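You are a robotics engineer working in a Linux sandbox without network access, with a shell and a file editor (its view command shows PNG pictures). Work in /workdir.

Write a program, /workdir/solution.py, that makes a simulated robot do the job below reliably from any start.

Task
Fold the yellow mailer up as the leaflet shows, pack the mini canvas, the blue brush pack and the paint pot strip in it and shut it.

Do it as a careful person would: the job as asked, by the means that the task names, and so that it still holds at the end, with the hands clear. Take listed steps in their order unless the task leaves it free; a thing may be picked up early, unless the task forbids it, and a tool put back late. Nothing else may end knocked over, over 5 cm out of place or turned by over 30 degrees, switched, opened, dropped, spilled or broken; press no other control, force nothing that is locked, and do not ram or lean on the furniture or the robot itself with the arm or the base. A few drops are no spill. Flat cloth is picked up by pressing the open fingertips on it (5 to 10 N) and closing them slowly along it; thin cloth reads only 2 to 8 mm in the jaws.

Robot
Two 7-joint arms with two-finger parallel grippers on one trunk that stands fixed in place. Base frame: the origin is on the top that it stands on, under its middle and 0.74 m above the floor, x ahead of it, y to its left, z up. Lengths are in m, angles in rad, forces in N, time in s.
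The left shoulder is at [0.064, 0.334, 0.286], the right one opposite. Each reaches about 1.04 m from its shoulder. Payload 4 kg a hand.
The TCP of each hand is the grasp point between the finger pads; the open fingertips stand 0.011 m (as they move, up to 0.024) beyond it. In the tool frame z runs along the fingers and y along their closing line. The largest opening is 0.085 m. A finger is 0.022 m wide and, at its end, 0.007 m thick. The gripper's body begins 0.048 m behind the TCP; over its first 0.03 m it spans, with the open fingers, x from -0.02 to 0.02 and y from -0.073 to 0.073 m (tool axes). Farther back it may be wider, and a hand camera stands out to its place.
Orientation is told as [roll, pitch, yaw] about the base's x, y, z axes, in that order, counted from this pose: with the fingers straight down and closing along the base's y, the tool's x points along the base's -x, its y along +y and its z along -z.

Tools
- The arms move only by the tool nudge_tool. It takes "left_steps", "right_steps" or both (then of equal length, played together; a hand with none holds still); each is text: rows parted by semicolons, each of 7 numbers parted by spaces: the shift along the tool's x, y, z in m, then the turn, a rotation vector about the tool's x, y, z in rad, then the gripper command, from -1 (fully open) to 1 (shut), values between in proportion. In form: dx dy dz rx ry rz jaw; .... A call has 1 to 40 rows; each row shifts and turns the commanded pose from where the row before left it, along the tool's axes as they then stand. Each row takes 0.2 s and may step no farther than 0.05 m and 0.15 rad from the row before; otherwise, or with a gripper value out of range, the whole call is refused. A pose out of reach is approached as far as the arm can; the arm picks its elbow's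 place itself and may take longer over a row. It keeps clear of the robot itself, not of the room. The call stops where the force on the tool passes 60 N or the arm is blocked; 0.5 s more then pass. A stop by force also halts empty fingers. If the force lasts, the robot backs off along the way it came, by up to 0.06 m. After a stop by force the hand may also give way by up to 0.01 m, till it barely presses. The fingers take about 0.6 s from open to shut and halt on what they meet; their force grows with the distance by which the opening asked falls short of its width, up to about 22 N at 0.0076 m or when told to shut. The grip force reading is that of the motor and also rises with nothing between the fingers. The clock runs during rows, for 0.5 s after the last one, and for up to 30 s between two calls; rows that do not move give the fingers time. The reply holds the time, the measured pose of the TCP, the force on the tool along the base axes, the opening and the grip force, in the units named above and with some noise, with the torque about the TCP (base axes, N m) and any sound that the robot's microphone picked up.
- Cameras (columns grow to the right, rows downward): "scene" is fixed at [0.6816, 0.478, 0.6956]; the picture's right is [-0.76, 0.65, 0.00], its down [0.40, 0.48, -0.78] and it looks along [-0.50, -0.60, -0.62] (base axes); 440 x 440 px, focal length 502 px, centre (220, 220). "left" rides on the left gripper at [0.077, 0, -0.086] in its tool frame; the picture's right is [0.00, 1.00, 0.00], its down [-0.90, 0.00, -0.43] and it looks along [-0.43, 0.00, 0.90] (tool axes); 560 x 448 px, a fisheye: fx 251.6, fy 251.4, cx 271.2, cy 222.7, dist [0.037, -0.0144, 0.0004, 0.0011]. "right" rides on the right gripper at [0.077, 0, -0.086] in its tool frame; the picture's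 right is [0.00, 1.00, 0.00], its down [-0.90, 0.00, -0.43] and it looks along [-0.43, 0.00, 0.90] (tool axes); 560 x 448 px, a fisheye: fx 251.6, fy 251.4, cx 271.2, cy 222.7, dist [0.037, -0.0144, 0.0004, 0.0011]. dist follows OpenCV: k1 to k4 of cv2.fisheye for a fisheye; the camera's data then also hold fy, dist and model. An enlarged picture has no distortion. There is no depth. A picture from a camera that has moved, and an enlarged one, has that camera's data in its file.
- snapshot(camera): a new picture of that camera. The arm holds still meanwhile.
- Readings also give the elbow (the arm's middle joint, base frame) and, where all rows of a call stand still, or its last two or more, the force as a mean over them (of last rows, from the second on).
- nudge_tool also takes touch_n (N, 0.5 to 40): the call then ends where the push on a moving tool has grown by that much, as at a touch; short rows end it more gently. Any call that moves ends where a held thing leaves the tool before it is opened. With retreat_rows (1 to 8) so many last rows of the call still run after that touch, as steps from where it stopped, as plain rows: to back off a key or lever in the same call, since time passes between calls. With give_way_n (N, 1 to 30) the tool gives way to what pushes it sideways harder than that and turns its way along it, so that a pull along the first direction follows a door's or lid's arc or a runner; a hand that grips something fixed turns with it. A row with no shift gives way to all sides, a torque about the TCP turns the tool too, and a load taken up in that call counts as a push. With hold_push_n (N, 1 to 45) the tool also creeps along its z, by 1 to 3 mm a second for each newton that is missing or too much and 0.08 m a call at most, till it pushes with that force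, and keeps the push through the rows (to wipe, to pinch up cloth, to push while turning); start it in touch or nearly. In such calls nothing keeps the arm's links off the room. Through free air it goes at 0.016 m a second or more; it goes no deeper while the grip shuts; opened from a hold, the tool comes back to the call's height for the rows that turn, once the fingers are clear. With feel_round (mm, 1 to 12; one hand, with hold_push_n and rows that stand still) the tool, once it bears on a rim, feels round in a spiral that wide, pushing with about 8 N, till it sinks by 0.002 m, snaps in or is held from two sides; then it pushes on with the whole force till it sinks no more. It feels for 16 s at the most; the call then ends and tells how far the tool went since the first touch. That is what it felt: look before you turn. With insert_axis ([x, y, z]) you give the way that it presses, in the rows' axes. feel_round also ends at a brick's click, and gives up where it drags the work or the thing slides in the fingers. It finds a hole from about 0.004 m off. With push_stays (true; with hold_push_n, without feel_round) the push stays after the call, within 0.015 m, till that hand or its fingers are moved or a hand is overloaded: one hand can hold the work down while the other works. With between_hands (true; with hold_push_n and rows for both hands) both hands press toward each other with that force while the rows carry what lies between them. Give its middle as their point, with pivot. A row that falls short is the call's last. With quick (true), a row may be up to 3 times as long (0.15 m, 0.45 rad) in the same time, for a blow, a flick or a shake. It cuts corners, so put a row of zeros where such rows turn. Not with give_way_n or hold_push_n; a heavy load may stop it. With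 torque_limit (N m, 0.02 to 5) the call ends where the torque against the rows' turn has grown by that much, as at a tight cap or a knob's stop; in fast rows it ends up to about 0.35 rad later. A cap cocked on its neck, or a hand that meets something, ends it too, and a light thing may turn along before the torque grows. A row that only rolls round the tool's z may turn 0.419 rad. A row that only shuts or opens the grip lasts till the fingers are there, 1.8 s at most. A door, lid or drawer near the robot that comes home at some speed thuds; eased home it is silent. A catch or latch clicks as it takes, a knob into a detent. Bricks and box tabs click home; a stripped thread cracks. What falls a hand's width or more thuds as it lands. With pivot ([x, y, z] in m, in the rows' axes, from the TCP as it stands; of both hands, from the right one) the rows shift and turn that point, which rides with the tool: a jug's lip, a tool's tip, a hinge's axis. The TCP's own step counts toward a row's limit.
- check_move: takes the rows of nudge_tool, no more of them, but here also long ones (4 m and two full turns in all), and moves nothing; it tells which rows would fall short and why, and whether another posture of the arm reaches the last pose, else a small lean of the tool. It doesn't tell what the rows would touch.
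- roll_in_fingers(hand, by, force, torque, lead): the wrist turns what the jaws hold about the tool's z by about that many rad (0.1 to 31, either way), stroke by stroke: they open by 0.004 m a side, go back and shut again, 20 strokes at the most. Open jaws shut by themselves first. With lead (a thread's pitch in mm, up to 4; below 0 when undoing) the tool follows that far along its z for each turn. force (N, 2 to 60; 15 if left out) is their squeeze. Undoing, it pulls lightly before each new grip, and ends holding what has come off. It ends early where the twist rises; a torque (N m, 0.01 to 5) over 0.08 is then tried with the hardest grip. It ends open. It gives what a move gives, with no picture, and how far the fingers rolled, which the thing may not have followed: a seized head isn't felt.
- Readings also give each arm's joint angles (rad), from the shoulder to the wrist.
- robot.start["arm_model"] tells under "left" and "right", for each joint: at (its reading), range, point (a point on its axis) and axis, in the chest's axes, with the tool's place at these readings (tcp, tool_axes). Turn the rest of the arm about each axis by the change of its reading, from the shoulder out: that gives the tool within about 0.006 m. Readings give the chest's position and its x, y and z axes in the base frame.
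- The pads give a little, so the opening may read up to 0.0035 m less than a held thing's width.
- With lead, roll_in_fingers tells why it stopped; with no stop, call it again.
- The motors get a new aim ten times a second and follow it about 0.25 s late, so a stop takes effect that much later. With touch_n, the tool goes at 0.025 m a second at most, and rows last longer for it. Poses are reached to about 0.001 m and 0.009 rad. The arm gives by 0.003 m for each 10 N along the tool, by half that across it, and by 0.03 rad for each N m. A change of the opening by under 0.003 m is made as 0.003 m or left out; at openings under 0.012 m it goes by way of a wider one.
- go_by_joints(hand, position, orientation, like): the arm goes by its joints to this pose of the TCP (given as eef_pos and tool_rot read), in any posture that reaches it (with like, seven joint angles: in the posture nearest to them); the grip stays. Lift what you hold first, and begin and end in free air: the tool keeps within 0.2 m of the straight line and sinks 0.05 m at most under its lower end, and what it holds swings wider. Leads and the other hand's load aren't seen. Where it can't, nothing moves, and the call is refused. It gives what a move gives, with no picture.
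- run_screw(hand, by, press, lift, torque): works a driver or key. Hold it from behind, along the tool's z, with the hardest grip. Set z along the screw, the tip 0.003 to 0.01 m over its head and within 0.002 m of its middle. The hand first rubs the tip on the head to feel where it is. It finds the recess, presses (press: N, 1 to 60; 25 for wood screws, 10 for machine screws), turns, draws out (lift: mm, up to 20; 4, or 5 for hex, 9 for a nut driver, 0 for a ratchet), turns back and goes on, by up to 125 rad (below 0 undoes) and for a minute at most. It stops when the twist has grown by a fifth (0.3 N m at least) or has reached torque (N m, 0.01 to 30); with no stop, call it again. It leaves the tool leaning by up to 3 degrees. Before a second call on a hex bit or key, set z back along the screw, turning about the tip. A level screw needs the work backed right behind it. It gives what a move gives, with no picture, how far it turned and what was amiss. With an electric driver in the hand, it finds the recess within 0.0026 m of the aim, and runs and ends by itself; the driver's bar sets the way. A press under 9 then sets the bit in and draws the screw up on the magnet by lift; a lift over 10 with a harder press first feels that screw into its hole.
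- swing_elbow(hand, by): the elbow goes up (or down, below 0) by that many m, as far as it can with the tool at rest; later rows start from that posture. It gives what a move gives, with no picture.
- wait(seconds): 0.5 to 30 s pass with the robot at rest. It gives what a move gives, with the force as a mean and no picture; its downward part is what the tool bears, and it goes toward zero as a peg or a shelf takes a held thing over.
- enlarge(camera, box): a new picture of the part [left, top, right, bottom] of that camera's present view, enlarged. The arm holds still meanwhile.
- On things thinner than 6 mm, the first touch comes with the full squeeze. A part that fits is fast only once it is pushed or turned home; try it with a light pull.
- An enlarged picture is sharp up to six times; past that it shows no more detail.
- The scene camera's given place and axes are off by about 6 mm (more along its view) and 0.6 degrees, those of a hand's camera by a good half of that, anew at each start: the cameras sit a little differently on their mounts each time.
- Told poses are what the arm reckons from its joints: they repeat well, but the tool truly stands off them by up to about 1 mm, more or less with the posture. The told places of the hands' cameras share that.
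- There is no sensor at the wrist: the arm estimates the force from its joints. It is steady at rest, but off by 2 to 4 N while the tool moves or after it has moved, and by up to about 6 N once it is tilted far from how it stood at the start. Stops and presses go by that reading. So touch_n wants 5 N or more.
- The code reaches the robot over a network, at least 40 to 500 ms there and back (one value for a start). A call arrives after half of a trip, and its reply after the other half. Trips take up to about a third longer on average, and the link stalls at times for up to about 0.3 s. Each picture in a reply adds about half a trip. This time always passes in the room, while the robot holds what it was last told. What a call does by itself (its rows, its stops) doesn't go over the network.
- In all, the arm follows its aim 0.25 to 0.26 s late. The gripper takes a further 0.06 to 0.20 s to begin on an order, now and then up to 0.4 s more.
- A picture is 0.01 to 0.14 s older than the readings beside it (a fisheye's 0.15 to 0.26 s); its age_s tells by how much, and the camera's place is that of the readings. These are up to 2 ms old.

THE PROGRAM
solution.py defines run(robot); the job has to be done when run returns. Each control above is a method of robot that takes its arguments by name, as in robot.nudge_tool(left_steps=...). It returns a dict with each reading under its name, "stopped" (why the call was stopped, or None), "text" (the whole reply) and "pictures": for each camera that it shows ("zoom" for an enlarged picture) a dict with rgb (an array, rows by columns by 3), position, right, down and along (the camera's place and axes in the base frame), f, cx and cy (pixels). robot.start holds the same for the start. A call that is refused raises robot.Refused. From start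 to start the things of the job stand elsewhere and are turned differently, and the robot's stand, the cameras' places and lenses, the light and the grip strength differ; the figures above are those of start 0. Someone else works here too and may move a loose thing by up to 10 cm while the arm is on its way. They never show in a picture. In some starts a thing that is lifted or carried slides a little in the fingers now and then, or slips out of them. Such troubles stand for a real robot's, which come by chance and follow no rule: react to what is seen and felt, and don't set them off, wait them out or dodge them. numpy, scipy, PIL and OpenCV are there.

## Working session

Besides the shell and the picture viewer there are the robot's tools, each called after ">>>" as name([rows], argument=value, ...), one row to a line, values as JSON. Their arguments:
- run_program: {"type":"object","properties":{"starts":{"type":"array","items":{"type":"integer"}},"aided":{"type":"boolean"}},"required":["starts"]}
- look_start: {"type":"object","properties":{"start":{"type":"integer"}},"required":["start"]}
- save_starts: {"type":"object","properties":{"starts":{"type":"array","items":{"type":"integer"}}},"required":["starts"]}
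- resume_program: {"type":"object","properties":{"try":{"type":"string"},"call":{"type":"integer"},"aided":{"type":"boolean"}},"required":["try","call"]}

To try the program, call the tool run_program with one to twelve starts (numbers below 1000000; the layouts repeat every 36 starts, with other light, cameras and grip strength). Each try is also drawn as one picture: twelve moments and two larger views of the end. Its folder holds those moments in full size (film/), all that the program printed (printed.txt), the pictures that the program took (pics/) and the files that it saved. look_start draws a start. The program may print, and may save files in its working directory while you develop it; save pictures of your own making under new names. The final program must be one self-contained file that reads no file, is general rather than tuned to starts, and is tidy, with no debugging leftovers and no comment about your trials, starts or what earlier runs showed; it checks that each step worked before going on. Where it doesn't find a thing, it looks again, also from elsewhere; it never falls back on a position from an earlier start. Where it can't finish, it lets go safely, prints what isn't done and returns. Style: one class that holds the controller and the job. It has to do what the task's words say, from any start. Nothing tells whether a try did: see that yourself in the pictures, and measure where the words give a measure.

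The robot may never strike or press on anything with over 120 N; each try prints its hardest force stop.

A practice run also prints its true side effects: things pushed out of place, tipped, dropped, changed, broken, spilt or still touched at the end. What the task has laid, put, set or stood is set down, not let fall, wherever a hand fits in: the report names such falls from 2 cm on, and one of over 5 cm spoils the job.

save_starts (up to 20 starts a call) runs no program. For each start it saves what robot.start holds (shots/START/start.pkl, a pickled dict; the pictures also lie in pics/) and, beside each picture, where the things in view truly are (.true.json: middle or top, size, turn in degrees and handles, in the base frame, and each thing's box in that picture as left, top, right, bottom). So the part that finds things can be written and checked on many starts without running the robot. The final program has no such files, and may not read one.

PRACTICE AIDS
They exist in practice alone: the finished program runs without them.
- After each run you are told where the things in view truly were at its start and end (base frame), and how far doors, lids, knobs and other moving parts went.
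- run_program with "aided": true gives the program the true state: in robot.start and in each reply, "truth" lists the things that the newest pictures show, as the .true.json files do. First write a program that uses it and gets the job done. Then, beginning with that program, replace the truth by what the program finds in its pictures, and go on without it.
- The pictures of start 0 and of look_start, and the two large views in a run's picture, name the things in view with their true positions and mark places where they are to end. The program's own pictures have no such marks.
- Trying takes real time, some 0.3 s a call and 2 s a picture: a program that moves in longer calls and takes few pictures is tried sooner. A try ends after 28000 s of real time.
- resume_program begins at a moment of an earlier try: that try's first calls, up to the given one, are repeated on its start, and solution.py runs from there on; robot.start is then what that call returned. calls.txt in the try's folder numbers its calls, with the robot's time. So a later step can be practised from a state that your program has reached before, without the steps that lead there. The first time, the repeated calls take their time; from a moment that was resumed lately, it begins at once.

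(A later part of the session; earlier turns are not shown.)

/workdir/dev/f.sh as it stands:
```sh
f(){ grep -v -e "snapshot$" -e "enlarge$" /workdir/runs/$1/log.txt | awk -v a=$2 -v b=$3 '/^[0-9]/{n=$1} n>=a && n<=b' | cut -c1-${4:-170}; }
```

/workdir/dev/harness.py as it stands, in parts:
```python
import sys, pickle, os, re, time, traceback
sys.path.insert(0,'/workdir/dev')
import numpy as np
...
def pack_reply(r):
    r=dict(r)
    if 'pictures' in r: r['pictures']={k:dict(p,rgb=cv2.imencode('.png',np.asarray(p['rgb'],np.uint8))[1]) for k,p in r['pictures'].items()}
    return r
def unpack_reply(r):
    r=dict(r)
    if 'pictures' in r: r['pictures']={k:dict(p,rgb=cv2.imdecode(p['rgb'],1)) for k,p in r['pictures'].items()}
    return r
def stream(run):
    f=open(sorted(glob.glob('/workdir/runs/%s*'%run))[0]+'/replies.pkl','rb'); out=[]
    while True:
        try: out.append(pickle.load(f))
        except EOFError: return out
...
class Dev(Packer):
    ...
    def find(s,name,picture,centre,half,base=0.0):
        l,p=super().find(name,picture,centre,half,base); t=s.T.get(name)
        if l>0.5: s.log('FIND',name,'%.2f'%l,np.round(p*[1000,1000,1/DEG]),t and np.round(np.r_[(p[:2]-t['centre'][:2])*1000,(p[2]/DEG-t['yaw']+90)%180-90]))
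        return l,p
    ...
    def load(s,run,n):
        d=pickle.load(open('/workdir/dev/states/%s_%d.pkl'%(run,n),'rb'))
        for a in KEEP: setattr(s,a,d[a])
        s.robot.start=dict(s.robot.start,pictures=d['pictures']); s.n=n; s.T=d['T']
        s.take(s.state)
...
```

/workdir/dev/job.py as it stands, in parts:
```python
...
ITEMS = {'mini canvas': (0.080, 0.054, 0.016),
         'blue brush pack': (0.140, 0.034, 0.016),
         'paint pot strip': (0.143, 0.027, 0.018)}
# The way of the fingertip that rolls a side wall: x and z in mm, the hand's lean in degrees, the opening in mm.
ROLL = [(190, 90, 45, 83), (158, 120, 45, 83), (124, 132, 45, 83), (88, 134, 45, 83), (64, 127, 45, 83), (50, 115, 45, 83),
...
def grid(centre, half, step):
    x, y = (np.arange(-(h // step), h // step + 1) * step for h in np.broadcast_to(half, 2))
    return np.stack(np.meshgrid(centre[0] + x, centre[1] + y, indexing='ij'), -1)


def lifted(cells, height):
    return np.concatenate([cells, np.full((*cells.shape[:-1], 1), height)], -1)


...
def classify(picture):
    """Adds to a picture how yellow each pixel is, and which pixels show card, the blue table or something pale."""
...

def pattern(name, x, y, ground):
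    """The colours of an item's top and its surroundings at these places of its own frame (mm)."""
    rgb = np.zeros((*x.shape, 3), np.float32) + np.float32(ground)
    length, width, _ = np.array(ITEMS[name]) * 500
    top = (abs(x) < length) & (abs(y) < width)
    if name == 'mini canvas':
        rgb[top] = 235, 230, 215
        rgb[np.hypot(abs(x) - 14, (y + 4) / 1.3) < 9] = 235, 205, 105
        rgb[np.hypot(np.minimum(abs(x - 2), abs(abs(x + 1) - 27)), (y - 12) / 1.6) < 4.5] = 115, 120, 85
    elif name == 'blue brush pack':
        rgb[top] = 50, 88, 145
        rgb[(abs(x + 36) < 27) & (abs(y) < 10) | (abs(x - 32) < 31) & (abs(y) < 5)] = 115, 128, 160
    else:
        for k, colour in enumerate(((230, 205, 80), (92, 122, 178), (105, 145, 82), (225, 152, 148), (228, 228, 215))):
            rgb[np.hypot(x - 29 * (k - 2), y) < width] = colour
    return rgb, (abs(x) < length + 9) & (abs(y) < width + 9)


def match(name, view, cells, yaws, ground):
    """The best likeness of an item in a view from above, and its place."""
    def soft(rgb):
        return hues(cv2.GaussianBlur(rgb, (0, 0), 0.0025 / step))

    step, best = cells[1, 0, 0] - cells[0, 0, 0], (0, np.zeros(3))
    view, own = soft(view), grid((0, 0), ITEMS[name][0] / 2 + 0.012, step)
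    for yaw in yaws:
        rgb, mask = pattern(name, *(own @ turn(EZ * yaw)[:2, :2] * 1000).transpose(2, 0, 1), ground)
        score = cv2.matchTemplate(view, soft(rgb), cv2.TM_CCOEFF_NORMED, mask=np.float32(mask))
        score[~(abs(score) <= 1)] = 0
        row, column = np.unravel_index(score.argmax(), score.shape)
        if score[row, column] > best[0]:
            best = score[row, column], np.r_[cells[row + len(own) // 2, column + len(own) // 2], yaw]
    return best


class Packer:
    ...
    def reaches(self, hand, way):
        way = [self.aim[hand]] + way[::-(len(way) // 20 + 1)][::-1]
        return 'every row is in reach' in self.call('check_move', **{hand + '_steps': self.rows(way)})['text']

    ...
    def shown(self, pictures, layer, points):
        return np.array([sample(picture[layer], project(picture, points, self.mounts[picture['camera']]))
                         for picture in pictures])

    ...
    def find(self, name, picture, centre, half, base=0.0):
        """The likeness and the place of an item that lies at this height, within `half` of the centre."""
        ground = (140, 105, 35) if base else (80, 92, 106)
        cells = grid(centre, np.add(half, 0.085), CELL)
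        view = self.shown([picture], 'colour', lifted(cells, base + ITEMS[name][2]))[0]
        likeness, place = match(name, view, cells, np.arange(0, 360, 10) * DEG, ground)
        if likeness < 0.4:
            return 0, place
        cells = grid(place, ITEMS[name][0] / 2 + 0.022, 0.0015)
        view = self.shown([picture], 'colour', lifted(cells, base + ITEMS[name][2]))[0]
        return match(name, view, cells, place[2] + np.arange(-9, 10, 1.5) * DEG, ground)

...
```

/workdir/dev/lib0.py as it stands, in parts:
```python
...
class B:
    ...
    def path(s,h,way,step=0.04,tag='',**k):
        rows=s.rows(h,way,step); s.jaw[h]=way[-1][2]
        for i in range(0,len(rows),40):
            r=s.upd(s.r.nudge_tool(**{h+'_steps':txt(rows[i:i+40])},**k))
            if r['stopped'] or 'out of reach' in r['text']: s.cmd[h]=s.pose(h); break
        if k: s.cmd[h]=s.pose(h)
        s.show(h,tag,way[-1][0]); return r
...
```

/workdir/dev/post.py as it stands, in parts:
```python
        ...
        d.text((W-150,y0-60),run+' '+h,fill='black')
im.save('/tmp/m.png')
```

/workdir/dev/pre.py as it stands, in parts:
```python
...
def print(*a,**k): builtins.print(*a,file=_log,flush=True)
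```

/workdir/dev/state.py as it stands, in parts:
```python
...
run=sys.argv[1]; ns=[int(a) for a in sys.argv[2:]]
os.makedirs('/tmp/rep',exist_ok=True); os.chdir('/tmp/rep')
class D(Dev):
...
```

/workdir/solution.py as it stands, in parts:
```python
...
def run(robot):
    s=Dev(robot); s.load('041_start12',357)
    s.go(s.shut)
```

View /workdir/runs/043_start12/film.png

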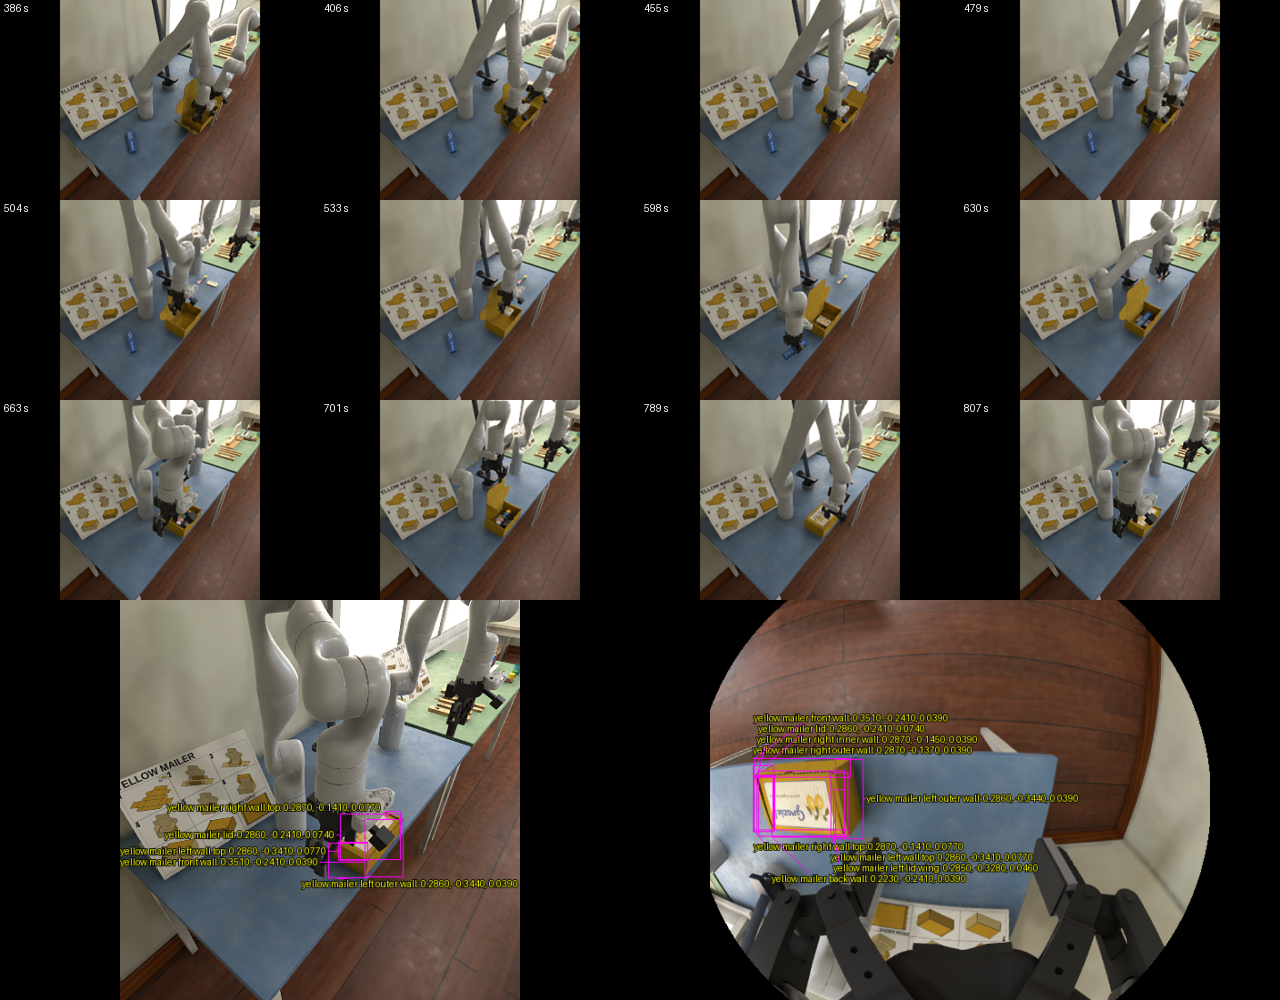

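```bash
cd /workdir; . dev/f.sh; f 041_start14 300 412 170 | grep -v "^[0-9]* [0-9]* rise" | head -90; python - <<'E'
import sys; sys.path.insert(0,'/workdir/dev')
from harness import *
rec=stream('041_start14')
for n in range(325,420):
    if rec[n][0]=='check_move': print(n,rec[n][1]['text'][:400].replace('\n',' | '))
E
```

```text
301 656 approach<slide R tip[-101 -5 45] e[-1 0 0] F[1 1 0] w40.3
302 658 slide R tip[-101 -6 45] e[-1 -1 0] F[0 2 0] w9.6 box(388, -153, 85, 0)
303 661 slide R tip[-195 65 45] e[0 -1 0] F[1 1 0] w9.6 box(301, -241, 90, 0)
304 663 slide R tip[-101 -6 46] e[-1 -1 0] F[1 1 -1] w40.3
FIT slide 384 [-0.2 -0.  -0.2] 
309 670 hover<park L tip[761 -47 308] e[0 -1 -1] F[-2 1 -1] w85.0
311 675 hover<park R tip[-279 -51 309] e[-1 -1 0] F[-2 3 -2] w85.0
312 675 reaches<choose check_move ['every row is in reach']
CHOSE left [0.56  0.255 0.023] ((3.141592653589793, 0, 0),) n 17 top 0.32
313 681 pick<pack L tip[497 -256 110] e[-1 1 1] F[-2 -1 -1] w85.0
FIND mini canvas 0.93 [564. 258. 226.] [ 1. -1.  0.]
315 684 pick<pack L tip[501 -259 35] e[0 2 0] F[-2 -1 1] w85.0
316 686 pick<pack L tip[501 -259 13] e[0 2 0] F[-1 0 1] w85.0
317 688 grip<pick L tip[501 -259 4] e[0 2 1] F[-1 0 1] w54.0
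318 689 pick<pack L tip[501 -259 24] e[0 2 1] F[-2 0 0] w54.0 canvas[562 259 28 -134 0]
FIT pack 302 [ 0.2  0.3 -0.1] tf 3/0
322 695 put_in<pack L tip[201 -167 49] e[1 3 -1] F[-1 -1 0] w54.0 canvas[469 -41 53 180 0]
323 697 put_in<pack L tip[1 1 110] e[1 3 0] F[-1 -2 -2] w54.0 canvas[300 -240 114 -180 0]
324 699 set_down<put_in L tip[1 1 18] e[1 3 0] F[-2 0 0] w54.0 canvas[300 -240 23 -180 0]
325 701 set_down<put_in L tip[1 1 7] e[1 3 7] F[-1 0 1] w54.0 STOP stopped in row 5 (left hand): the force on the tool changed by as much as was asked; the commanded pose
326 702 grip<set_down L tip[1 1 8] e[0 0 0] F[-1 0 1] w62.9 canvas[300 -240 11 180 0]
FIND mini canvas 0.96 [ 301. -241.  182.] [ 1. -1.  2.]
PRINT mini canvas 0.95670885 [-0.0015  0.      0.0286]
329 708 put_in<pack L tip[200 -171 139] e[0 -1 1] F[-2 -1 -1] w85.0
331 714 hover<park L tip[761 -48 311] e[0 -1 3] F[-1 -1 -2] w85.0
332 714 reaches<choose check_move ['every row is in reach']
CHOSE left [0.177 0.43  0.028] ((0, -15, 20),) n 10 top 0.32
333 718 pick<pack L tip[668 127 104] e[0 -1 -1] F[-1 -1 -1] w74.4
FIND blue brush pack 0.86 [172. 426.  23.] [1. 1. 0.]
335 722 pick<pack L tip[668 128 35] e[0 -2 -1] F[-2 0 0] w74.4
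336 724 pick<pack L tip[669 128 13] e[1 -1 -1] F[-1 -1 0] w74.4
337 726 grip<pick L tip[667 129 5] e[1 -1 -1] F[-1 -1 1] w33.3 brush[167 421 8 43 0]
338 728 pick<pack L tip[667 130 25] e[1 -1 -1] F[-1 -1 0] w33.3 brush[167 421 28 43 0]
339 728 reaches<choose check_move ['every row is in reach']
CHOSE left [0.244 0.251 0.028] (array([0.24  , 0.255 , 5.4978]),) n 19 top 0.35
340 738 put_aside<pack L tip[496 61 46] e[1 -1 -1] F[-1 -2 1] w33.3 brush[236 261 49 -45 0]
341 739 set_down<put_aside L tip[496 60 17] e[0 -1 -1] F[0 -1 0] w33.3 brush[236 261 20 -45 0]
342 741 set_down<put_aside L tip[496 60 5] e[0 -2 5] F[-2 0 1] w33.3 STOP stopped in row 5 (left hand): the force on the tool changed by as much as was asked; the command
343 742 grip<set_down L tip[495 59 9] e[0 0 0] F[-1 -1 0] w58.8
346 750 hover<park L tip[761 -47 309] e[0 1 1] F[-2 0 -2] w84.7
347 750 reaches<choose check_move ['right hand would fall short: row 12, 13 (row 12: the arm would meet the other arm; short by 0.051 m and 0.105 rad; another posture of 
348 750 reaches<choose check_move ['right hand would fall short: row 12 (row 12: the arm would meet the other arm; short by 0.052 m and 0.035 rad; another posture of the 
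349 750 reaches<choose check_move ['right hand would fall short: row 12, 13 (row 12: the arm would meet the other arm; short by 0.051 m and 0.087 rad; another posture of 
350 750 reaches<choose check_move ['right hand would fall short: row 12, 13 (row 12: the arm would meet the other arm; short by 0.051 m and 0.122 rad; another posture of 
351 750 reaches<choose check_move ['right hand would fall short: row 12 (row 12: the arm would meet the other arm; short by 0.053 m and 0.017 rad; another posture of the 
352 750 reaches<choose check_move ['every row is in reach']
CHOSE left [0.244 0.251 0.028] ((0, -15, 0),) n 18 top 0.32
353 758 pick<pack L tip[494 59 102] e[0 -2 0] F[-2 -1 0] w64.0
FIND blue brush pack 0.88 [237. 260. 316.] [ 1. -1.  0.]
355 760 pick<pack L tip[499 62 33] e[-1 -2 0] F[-1 0 -1] w64.0
356 762 pick<pack L tip[500 63 11] e[0 -2 0] F[0 0 1] w64.0
357 764 grip<pick L tip[501 64 6] e[0 -2 0] F[0 0 1] w33.3
358 766 pick<pack L tip[501 64 26] e[0 -2 0] F[0 -1 -2] w33.3 brush[237 262 28 -44 0]
359 766 reaches<choose check_move ['every row is in reach']
CHOSE left [0.244 0.251 0.028] (array([0.24  , 0.255 , 5.4978]),) n 3 top 0.07
360 769 put_aside<pack L tip[496 60 48] e[0 -2 0] F[0 -1 -2] w33.3 brush[240 257 50 -45 1]
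361 770 set_down<put_aside L tip[495 60 18] e[-1 -2 0] F[0 0 0] w33.3 brush[240 256 20 -45 0]
362 772 set_down<put_aside L tip[495 60 6] e[-1 -2 6] F[-1 -1 1] w33.3 STOP stopped in row 5 (left hand): the force on the tool changed by as much as was asked; the comma
363 774 grip<set_down L tip[494 59 10] e[0 0 0] F[-1 -1 0] w58.8
366 781 hover<park L tip[760 -46 307] e[-1 1 -1] F[-1 -1 -1] w84.7
367 781 reaches<choose check_move ['right hand would fall short: row 12, 13 (row 12: the arm would meet the other arm; short by 0.057 m and 0.122 rad; another posture of 
368 781 reaches<choose check_move ['right hand would fall short: row 12, 13 (row 12: the arm would meet the other arm; short by 0.059 m and 0.035 rad; another posture of 
369 781 reaches<choose check_move ['right hand would fall short: row 12, 13 (row 12: the arm would meet the other arm; short by 0.057 m and 0.105 rad; another posture of 
370 781 reaches<choose check_move ['right hand would fall short: row 12, 13 (row 12: the arm would meet the other arm; short by 0.057 m and 0.122 rad; another posture of 
371 781 reaches<choose check_move ['right hand would fall short: row 12, 13 (row 12: the arm would meet the other arm; short by 0.059 m and 0.017 rad; another posture of 
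372 781 reaches<choose check_move ['every row is in reach']
CHOSE left [0.244 0.251 0.028] ((0, -15, 0),) n 18 top 0.32
373 788 pick<pack L tip[496 61 102] e[1 0 0] F[-1 -1 0] w64.0
FIND blue brush pack 0.88 [242. 255. 316.] [ 2. -1.  0.]
375 791 pick<pack L tip[496 59 33] e[1 0 0] F[-1 -2 -1] w64.0
376 793 pick<pack L tip[496 60 11] e[1 0 0] F[-1 -1 0] w64.0
377 795 grip<pick L tip[496 61 6] e[1 0 0] F[-2 -1 1] w33.3
378 796 pick<pack L tip[496 61 26] e[1 1 0] F[0 0 -1] w33.3 brush[240 257 28 -45 0]
379 796 reaches<choose check_move ['every row is in reach']
CHOSE left [0.244 0.251 0.028] (array([0.24  , 0.255 , 5.4978]),) n 3 top 0.07
380 801 put_aside<pack L tip[496 62 48] e[0 0 0] F[0 -1 -1] w33.3 brush[240 256 50 -45 0]
381 802 set_down<put_aside L tip[496 62 18] e[1 0 0] F[-1 -2 -1] w33.3 brush[239 256 20 -45 0]
382 804 set_down<put_aside L tip[496 62 6] e[0 0 6] F[-1 -1 1] w33.3 STOP stopped in row 5 (left hand): the force on the tool changed by as much as was asked; the command
383 805 grip<set_down L tip[495 61 10] e[0 0 0] F[-1 -1 0] w58.8
386 812 hover<park L tip[761 -46 310] e[0 1 1] F[-1 0 0] w84.7
387 812 reaches<choose check_move ['right hand would fall short: row 12, 13 (row 12: the arm would meet the other arm; short by 0.058 m and 0.122 rad; another posture of 
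388 812 reaches<choose check_move ['right hand would fall short: row 12, 13 (row 12: the arm would meet the other arm; short by 0.06 m and 0.035 rad; another posture of t
389 812 reaches<choose check_move ['right hand would fall short: row 12, 13 (row 12: the arm would meet the other arm; short by 0.058 m and 0.105 rad; another posture of 
390 812 reaches<choose check_move ['right hand would fall short: row 12, 13 (row 12: the arm would meet the other arm; short by 0.059 m and 0.122 rad; another posture of 
391 812 reaches<choose check_move ['right hand would fall short: row 12, 13 (row 12: the arm would meet the other arm; short by 0.06 m and 0.017 rad; another posture of t
392 812 reaches<choose check_move ['every row is in reach']
CHOSE left [0.244 0.251 0.028] ((0, -15, 0),) n 18 top 0.32
393 820 pick<pack L tip[495 60 102] e[0 -1 0] F[-2 -2 0] w64.0
FIND blue brush pack 0.88 [240. 255. 316.] [ 1. -1.  0.]
395 822 pick<pack L tip[495 60 32] e[0 -1 -1] F[-1 -1 -1] w64.0
332 every row is in reach
339 every row is in reach
347 right hand would fall short: row 12, 13 (row 12: the arm would meet the other arm; short by 0.051 m and 0.105 rad; another posture of the arm reaches the last pose)
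348 right hand would fall short: row 12 (row 12: the arm would meet the other arm; short by 0.052 m and 0.035 rad; another posture of the arm reaches the last pose)
349 right hand would fall short: row 12, 13 (row 12: the arm would meet the other arm; short by 0.051 m and 0.087 rad; another posture of the arm reaches the last pose)
350 right hand would fall short: row 12, 13 (row 12: the arm would meet the other arm; short by 0.051 m and 0.122 rad; another posture of the arm reaches the last pose)
351 right hand would fall short: row 12 (row 12: the arm would meet the other arm; short by 0.053 m and 0.017 rad; another posture of the arm reaches the last pose)
352 every row is in reach
359 every row is in reach
367 right hand would fall short: row 12, 13 (row 12: the arm would meet the other arm; short by 0.057 m and 0.122 rad; another posture of the arm reaches the last pose)
368 right hand would fall short: row 12, 13 (row 12: the arm would meet the other arm; short by 0.059 m and 0.035 rad; another posture of the arm reaches the last pose)
369 right hand would fall short: row 12, 13 (row 12: the arm would meet the other arm; short by 0.057 m and 0.105 rad; another posture of the arm reaches the last pose)
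370 right hand would fall short: row 12, 13 (row 12: the arm would meet the other arm; short by 0.057 m and 0.122 rad; another posture of the arm reaches the last pose)
371 right hand would fall short: row 12, 13 (row 12: the arm would meet the other arm; short by 0.059 m and 0.017 rad; another posture of the arm reaches the last pose)
372 every row is in reach
379 every row is in reach
387 right hand would fall short: row 12, 13 (row 12: the arm would meet the other arm; short by 0.058 m and 0.122 rad; another posture of the arm reaches the last pose)
388 right hand would fall short: row 12, 13 (row 12: the arm would meet the other arm; short by 0.06 m and 0.035 rad; another posture of the arm reaches the last pose)
389 right hand would fall short: row 12, 13 (row 12: the arm would meet the other arm; short by 0.058 m and 0.105 rad; another posture of the arm reaches the last pose)
390 right hand would fall short: row 12, 13 (row 12: the arm would meet the other arm; short by 0.059 m and 0.122 rad; another posture of the arm reaches the last pose)
391 right hand would fall short: row 12, 13 (row 12: the arm would meet the other arm; short by 0.06 m and 0.017 rad; another posture of the arm reaches the last pose)
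392 every row is in reach
399 every row is in reach
407 every row is in reach
```

```bash
cd /workdir; cat > /tmp/t.py <<'E'
import sys,os; sys.path.insert(0,'/workdir/dev'); os.chdir('/tmp/rep')
from harness import *
from PIL import Image
ims=[]
for run,st in (('041_start14',446),('041_start12',357)):
    rec=stream(run); s=Dev(None,run,0); s.load(run,st)
    log=open('/workdir/runs/%s/log.txt'%run).read().split('\n')
    ns=[int(l.split()[0]) for l in log if 'put_in<pack snapshot' in l]
    for n,base in zip(ns,(0.003,0.019,0.035)):
        r=unpack_reply(rec[n][1]); cam=list(r['pictures'])[0]; pic=classify(dict(r['pictures'][cam],camera=cam))
        ims.append(pic['rgb'])
        cells=grid(s.place,0.11,0.001); ims.append(np.uint8(s.shown([pic],'colour',lifted(cells,base+0.017))[0]))
        print(run,n,[(nm.split()[1],round(float(Packer.find(s,nm,pic,s.place,0.05,b)[0]),2)) for nm,b in zip(ITEMS,(0.003,0.019,0.035))])
M=Image.new('RGB',(1320,660))
for k,i in enumerate(ims): M.paste(Image.fromarray(i).resize((330,264) if k%2==0 else (221,221)),((k//2%3)*440+(k%2)*219,(k//6)*330+(k%2)*100))
M.save('/tmp/m.png')
E
python /tmp/t.py
```

```text
041_start14 328 [('canvas', 0.96), ('brush', 0.0), ('pot', 0.0)]
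041_start14 423 [('canvas', 0.6), ('brush', 0.81), ('pot', 0.52)]
041_start14 444 [('canvas', 0.54), ('brush', 0.61), ('pot', 0.67)]
041_start12 299 [('canvas', 0.95), ('brush', 0.0), ('pot', 0.44)]
041_start12 335 [('canvas', 0.53), ('brush', 0.87), ('pot', 0.55)]
041_start12 355 [('canvas', 0.55), ('brush', 0.6), ('pot', 0.68)]
```

View /tmp/m.png

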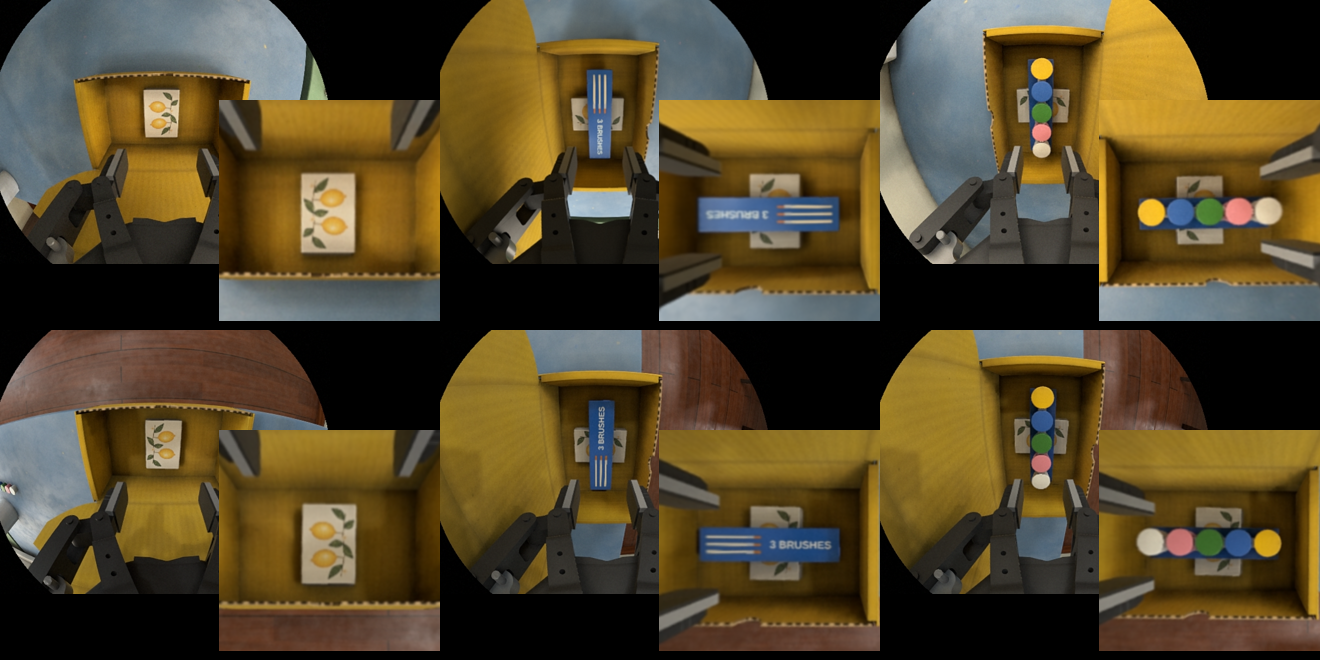

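```bash
cd /workdir; python - <<'E'
s=open('dev/job.py').read()
def rep(a,b,cnt=1):
    global s
    assert s.count(a)>=1,a
    s=s.replace(a,b)
rep('''def pattern(name, x, y, ground):
    """The colours of an item's top and its surroundings at these places of its own frame (mm)."""
''','''def pattern(name, x, y, base):
    """The colours of an item's top and of what it lies on at this height, at these places of its own frame (mm)."""
    ground, margin = GROUNDS[np.searchsorted([0.001, 0.03], base)]
''')
rep("(abs(x) < length + 9) & (abs(y) < width + 9)","(abs(x) < length + margin) & (abs(y) < width + margin)")
rep("def match(name, view, cells, yaws, ground):","def match(name, view, cells, yaws, base):")
rep(".transpose(2, 0, 1), ground)",".transpose(2, 0, 1), base)")
rep("        ground = (140, 105, 35) if base else (80, 92, 106)\n","")
rep("DEG, ground)","DEG, base)")
rep("# The way of the fingertip","""# The table, the card and the brush pack as grounds for an item: colour, and how many mm of it show round the item.
GROUNDS = [((80, 92, 106), 9), ((140, 105, 35), 9), ((40, 55, 85), 1)]
# The way of the fingertip""")
open('dev/job.py','w').write(s)
t=open('/tmp/t.py').read()
t=t.replace("        print(run,n,","        for g in (((40,55,85),1),((40,55,85),-2),((60,60,60),1),((60,60,60),4),((90,70,30),3)):\n            job.GROUNDS[2]=g; l,p=Packer.find(s,'paint pot strip',pic,s.place,0.05,0.035); print('   ',g,round(float(l),2),np.round((p-s.place)*[1000,1000,57.3]))\n        print(run,n,")
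open('/tmp/t2.py','w').write(t)
E
python /tmp/t2.py
```

```text
    ((40, 55, 85), 1) 0.59 [-57. -47.   8.]
    ((40, 55, 85), -2) 0.7 [-66. -48.  17.]
    ((60, 60, 60), 1) 0.65 [-56. -45.   8.]
    ((60, 60, 60), 4) 0.57 [-60. -45.  17.]
    ((90, 70, 30), 3) 0.58 [-58.  37. 162.]
041_start14 328 [('canvas', 0.96), ('brush', 0.0), ('pot', 0.58)]
    ((40, 55, 85), 1) 0.58 [ 32. -30. -94.]
    ((40, 55, 85), -2) 0.65 [ 30. -43. 255.]
    ((60, 60, 60), 1) 0.6 [ 30.  60. -86.]
    ((60, 60, 60), 4) 0.51 [ 30.  58. -86.]
    ((90, 70, 30), 3) 0.53 [ 30.  58. 268.]
041_start14 423 [('canvas', 0.6), ('brush', 0.81), ('pot', 0.53)]
    ((40, 55, 85), 1) 0.88 [ 2.  0. -1.]
    ((40, 55, 85), -2) 0.96 [ 2.  0. -1.]
    ((60, 60, 60), 1) 0.91 [ 2.  0. -1.]
    ((60, 60, 60), 4) 0.78 [ 2.  0. -1.]
    ((90, 70, 30), 3) 0.75 [-2. -2. -1.]
041_start14 444 [('canvas', 0.54), ('brush', 0.61), ('pot', 0.75)]
    ((40, 55, 85), 1) 0.58 [-57.  42. 171.]
    ((40, 55, 85), -2) 0.69 [-66.  43. 163.]
    ((60, 60, 60), 1) 0.64 [-56.  40. 171.]
    ((60, 60, 60), 4) 0.57 [-61.  42. 163.]
    ((90, 70, 30), 3) 0.56 [-60.  40. 163.]
041_start12 299 [('canvas', 0.95), ('brush', 0.0), ('pot', 0.56)]
    ((40, 55, 85), 1) 0.6 [ 31.  50. -94.]
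    ((40, 55, 85), -2) 0.68 [ 31.  58. 268.]
    ((60, 60, 60), 1) 0.64 [ 31.  58. -90.]
    ((60, 60, 60), 4) 0.55 [ 31.  53. -94.]
    ((90, 70, 30), 3) 0.55 [ 30.  60. 269.]
041_start12 335 [('canvas', 0.53), ('brush', 0.87), ('pot', 0.55)]
    ((40, 55, 85), 1) 0.87 [  2.   0. 180.]
    ((40, 55, 85), -2) 0.96 [  2.   0. 180.]
    ((60, 60, 60), 1) 0.92 [  2.   0. 180.]
    ((60, 60, 60), 4) 0.8 [  3.   0. 180.]
    ((90, 70, 30), 3) 0.77 [  2.   0. 180.]
041_start12 355 [('canvas', 0.55), ('brush', 0.6), ('pot', 0.77)]
```

```bash
cd /workdir; sed -i 's/if likeness > 0.58 and self.level(place):/if likeness > 0.68 and self.level(place):/; s/if likeness < (0.58 if base else 0.65):/if likeness < 0.65:/' dev/job.py; grep -n "likeness [<>]" dev/job.py; cp dev/job.py dev/job_044.py
```

```text
531:        if likeness < 0.4:
550:            if likeness > 0.7:
926:        if likeness > 0.68 and self.level(place):
958:            if likeness < 0.65:
```

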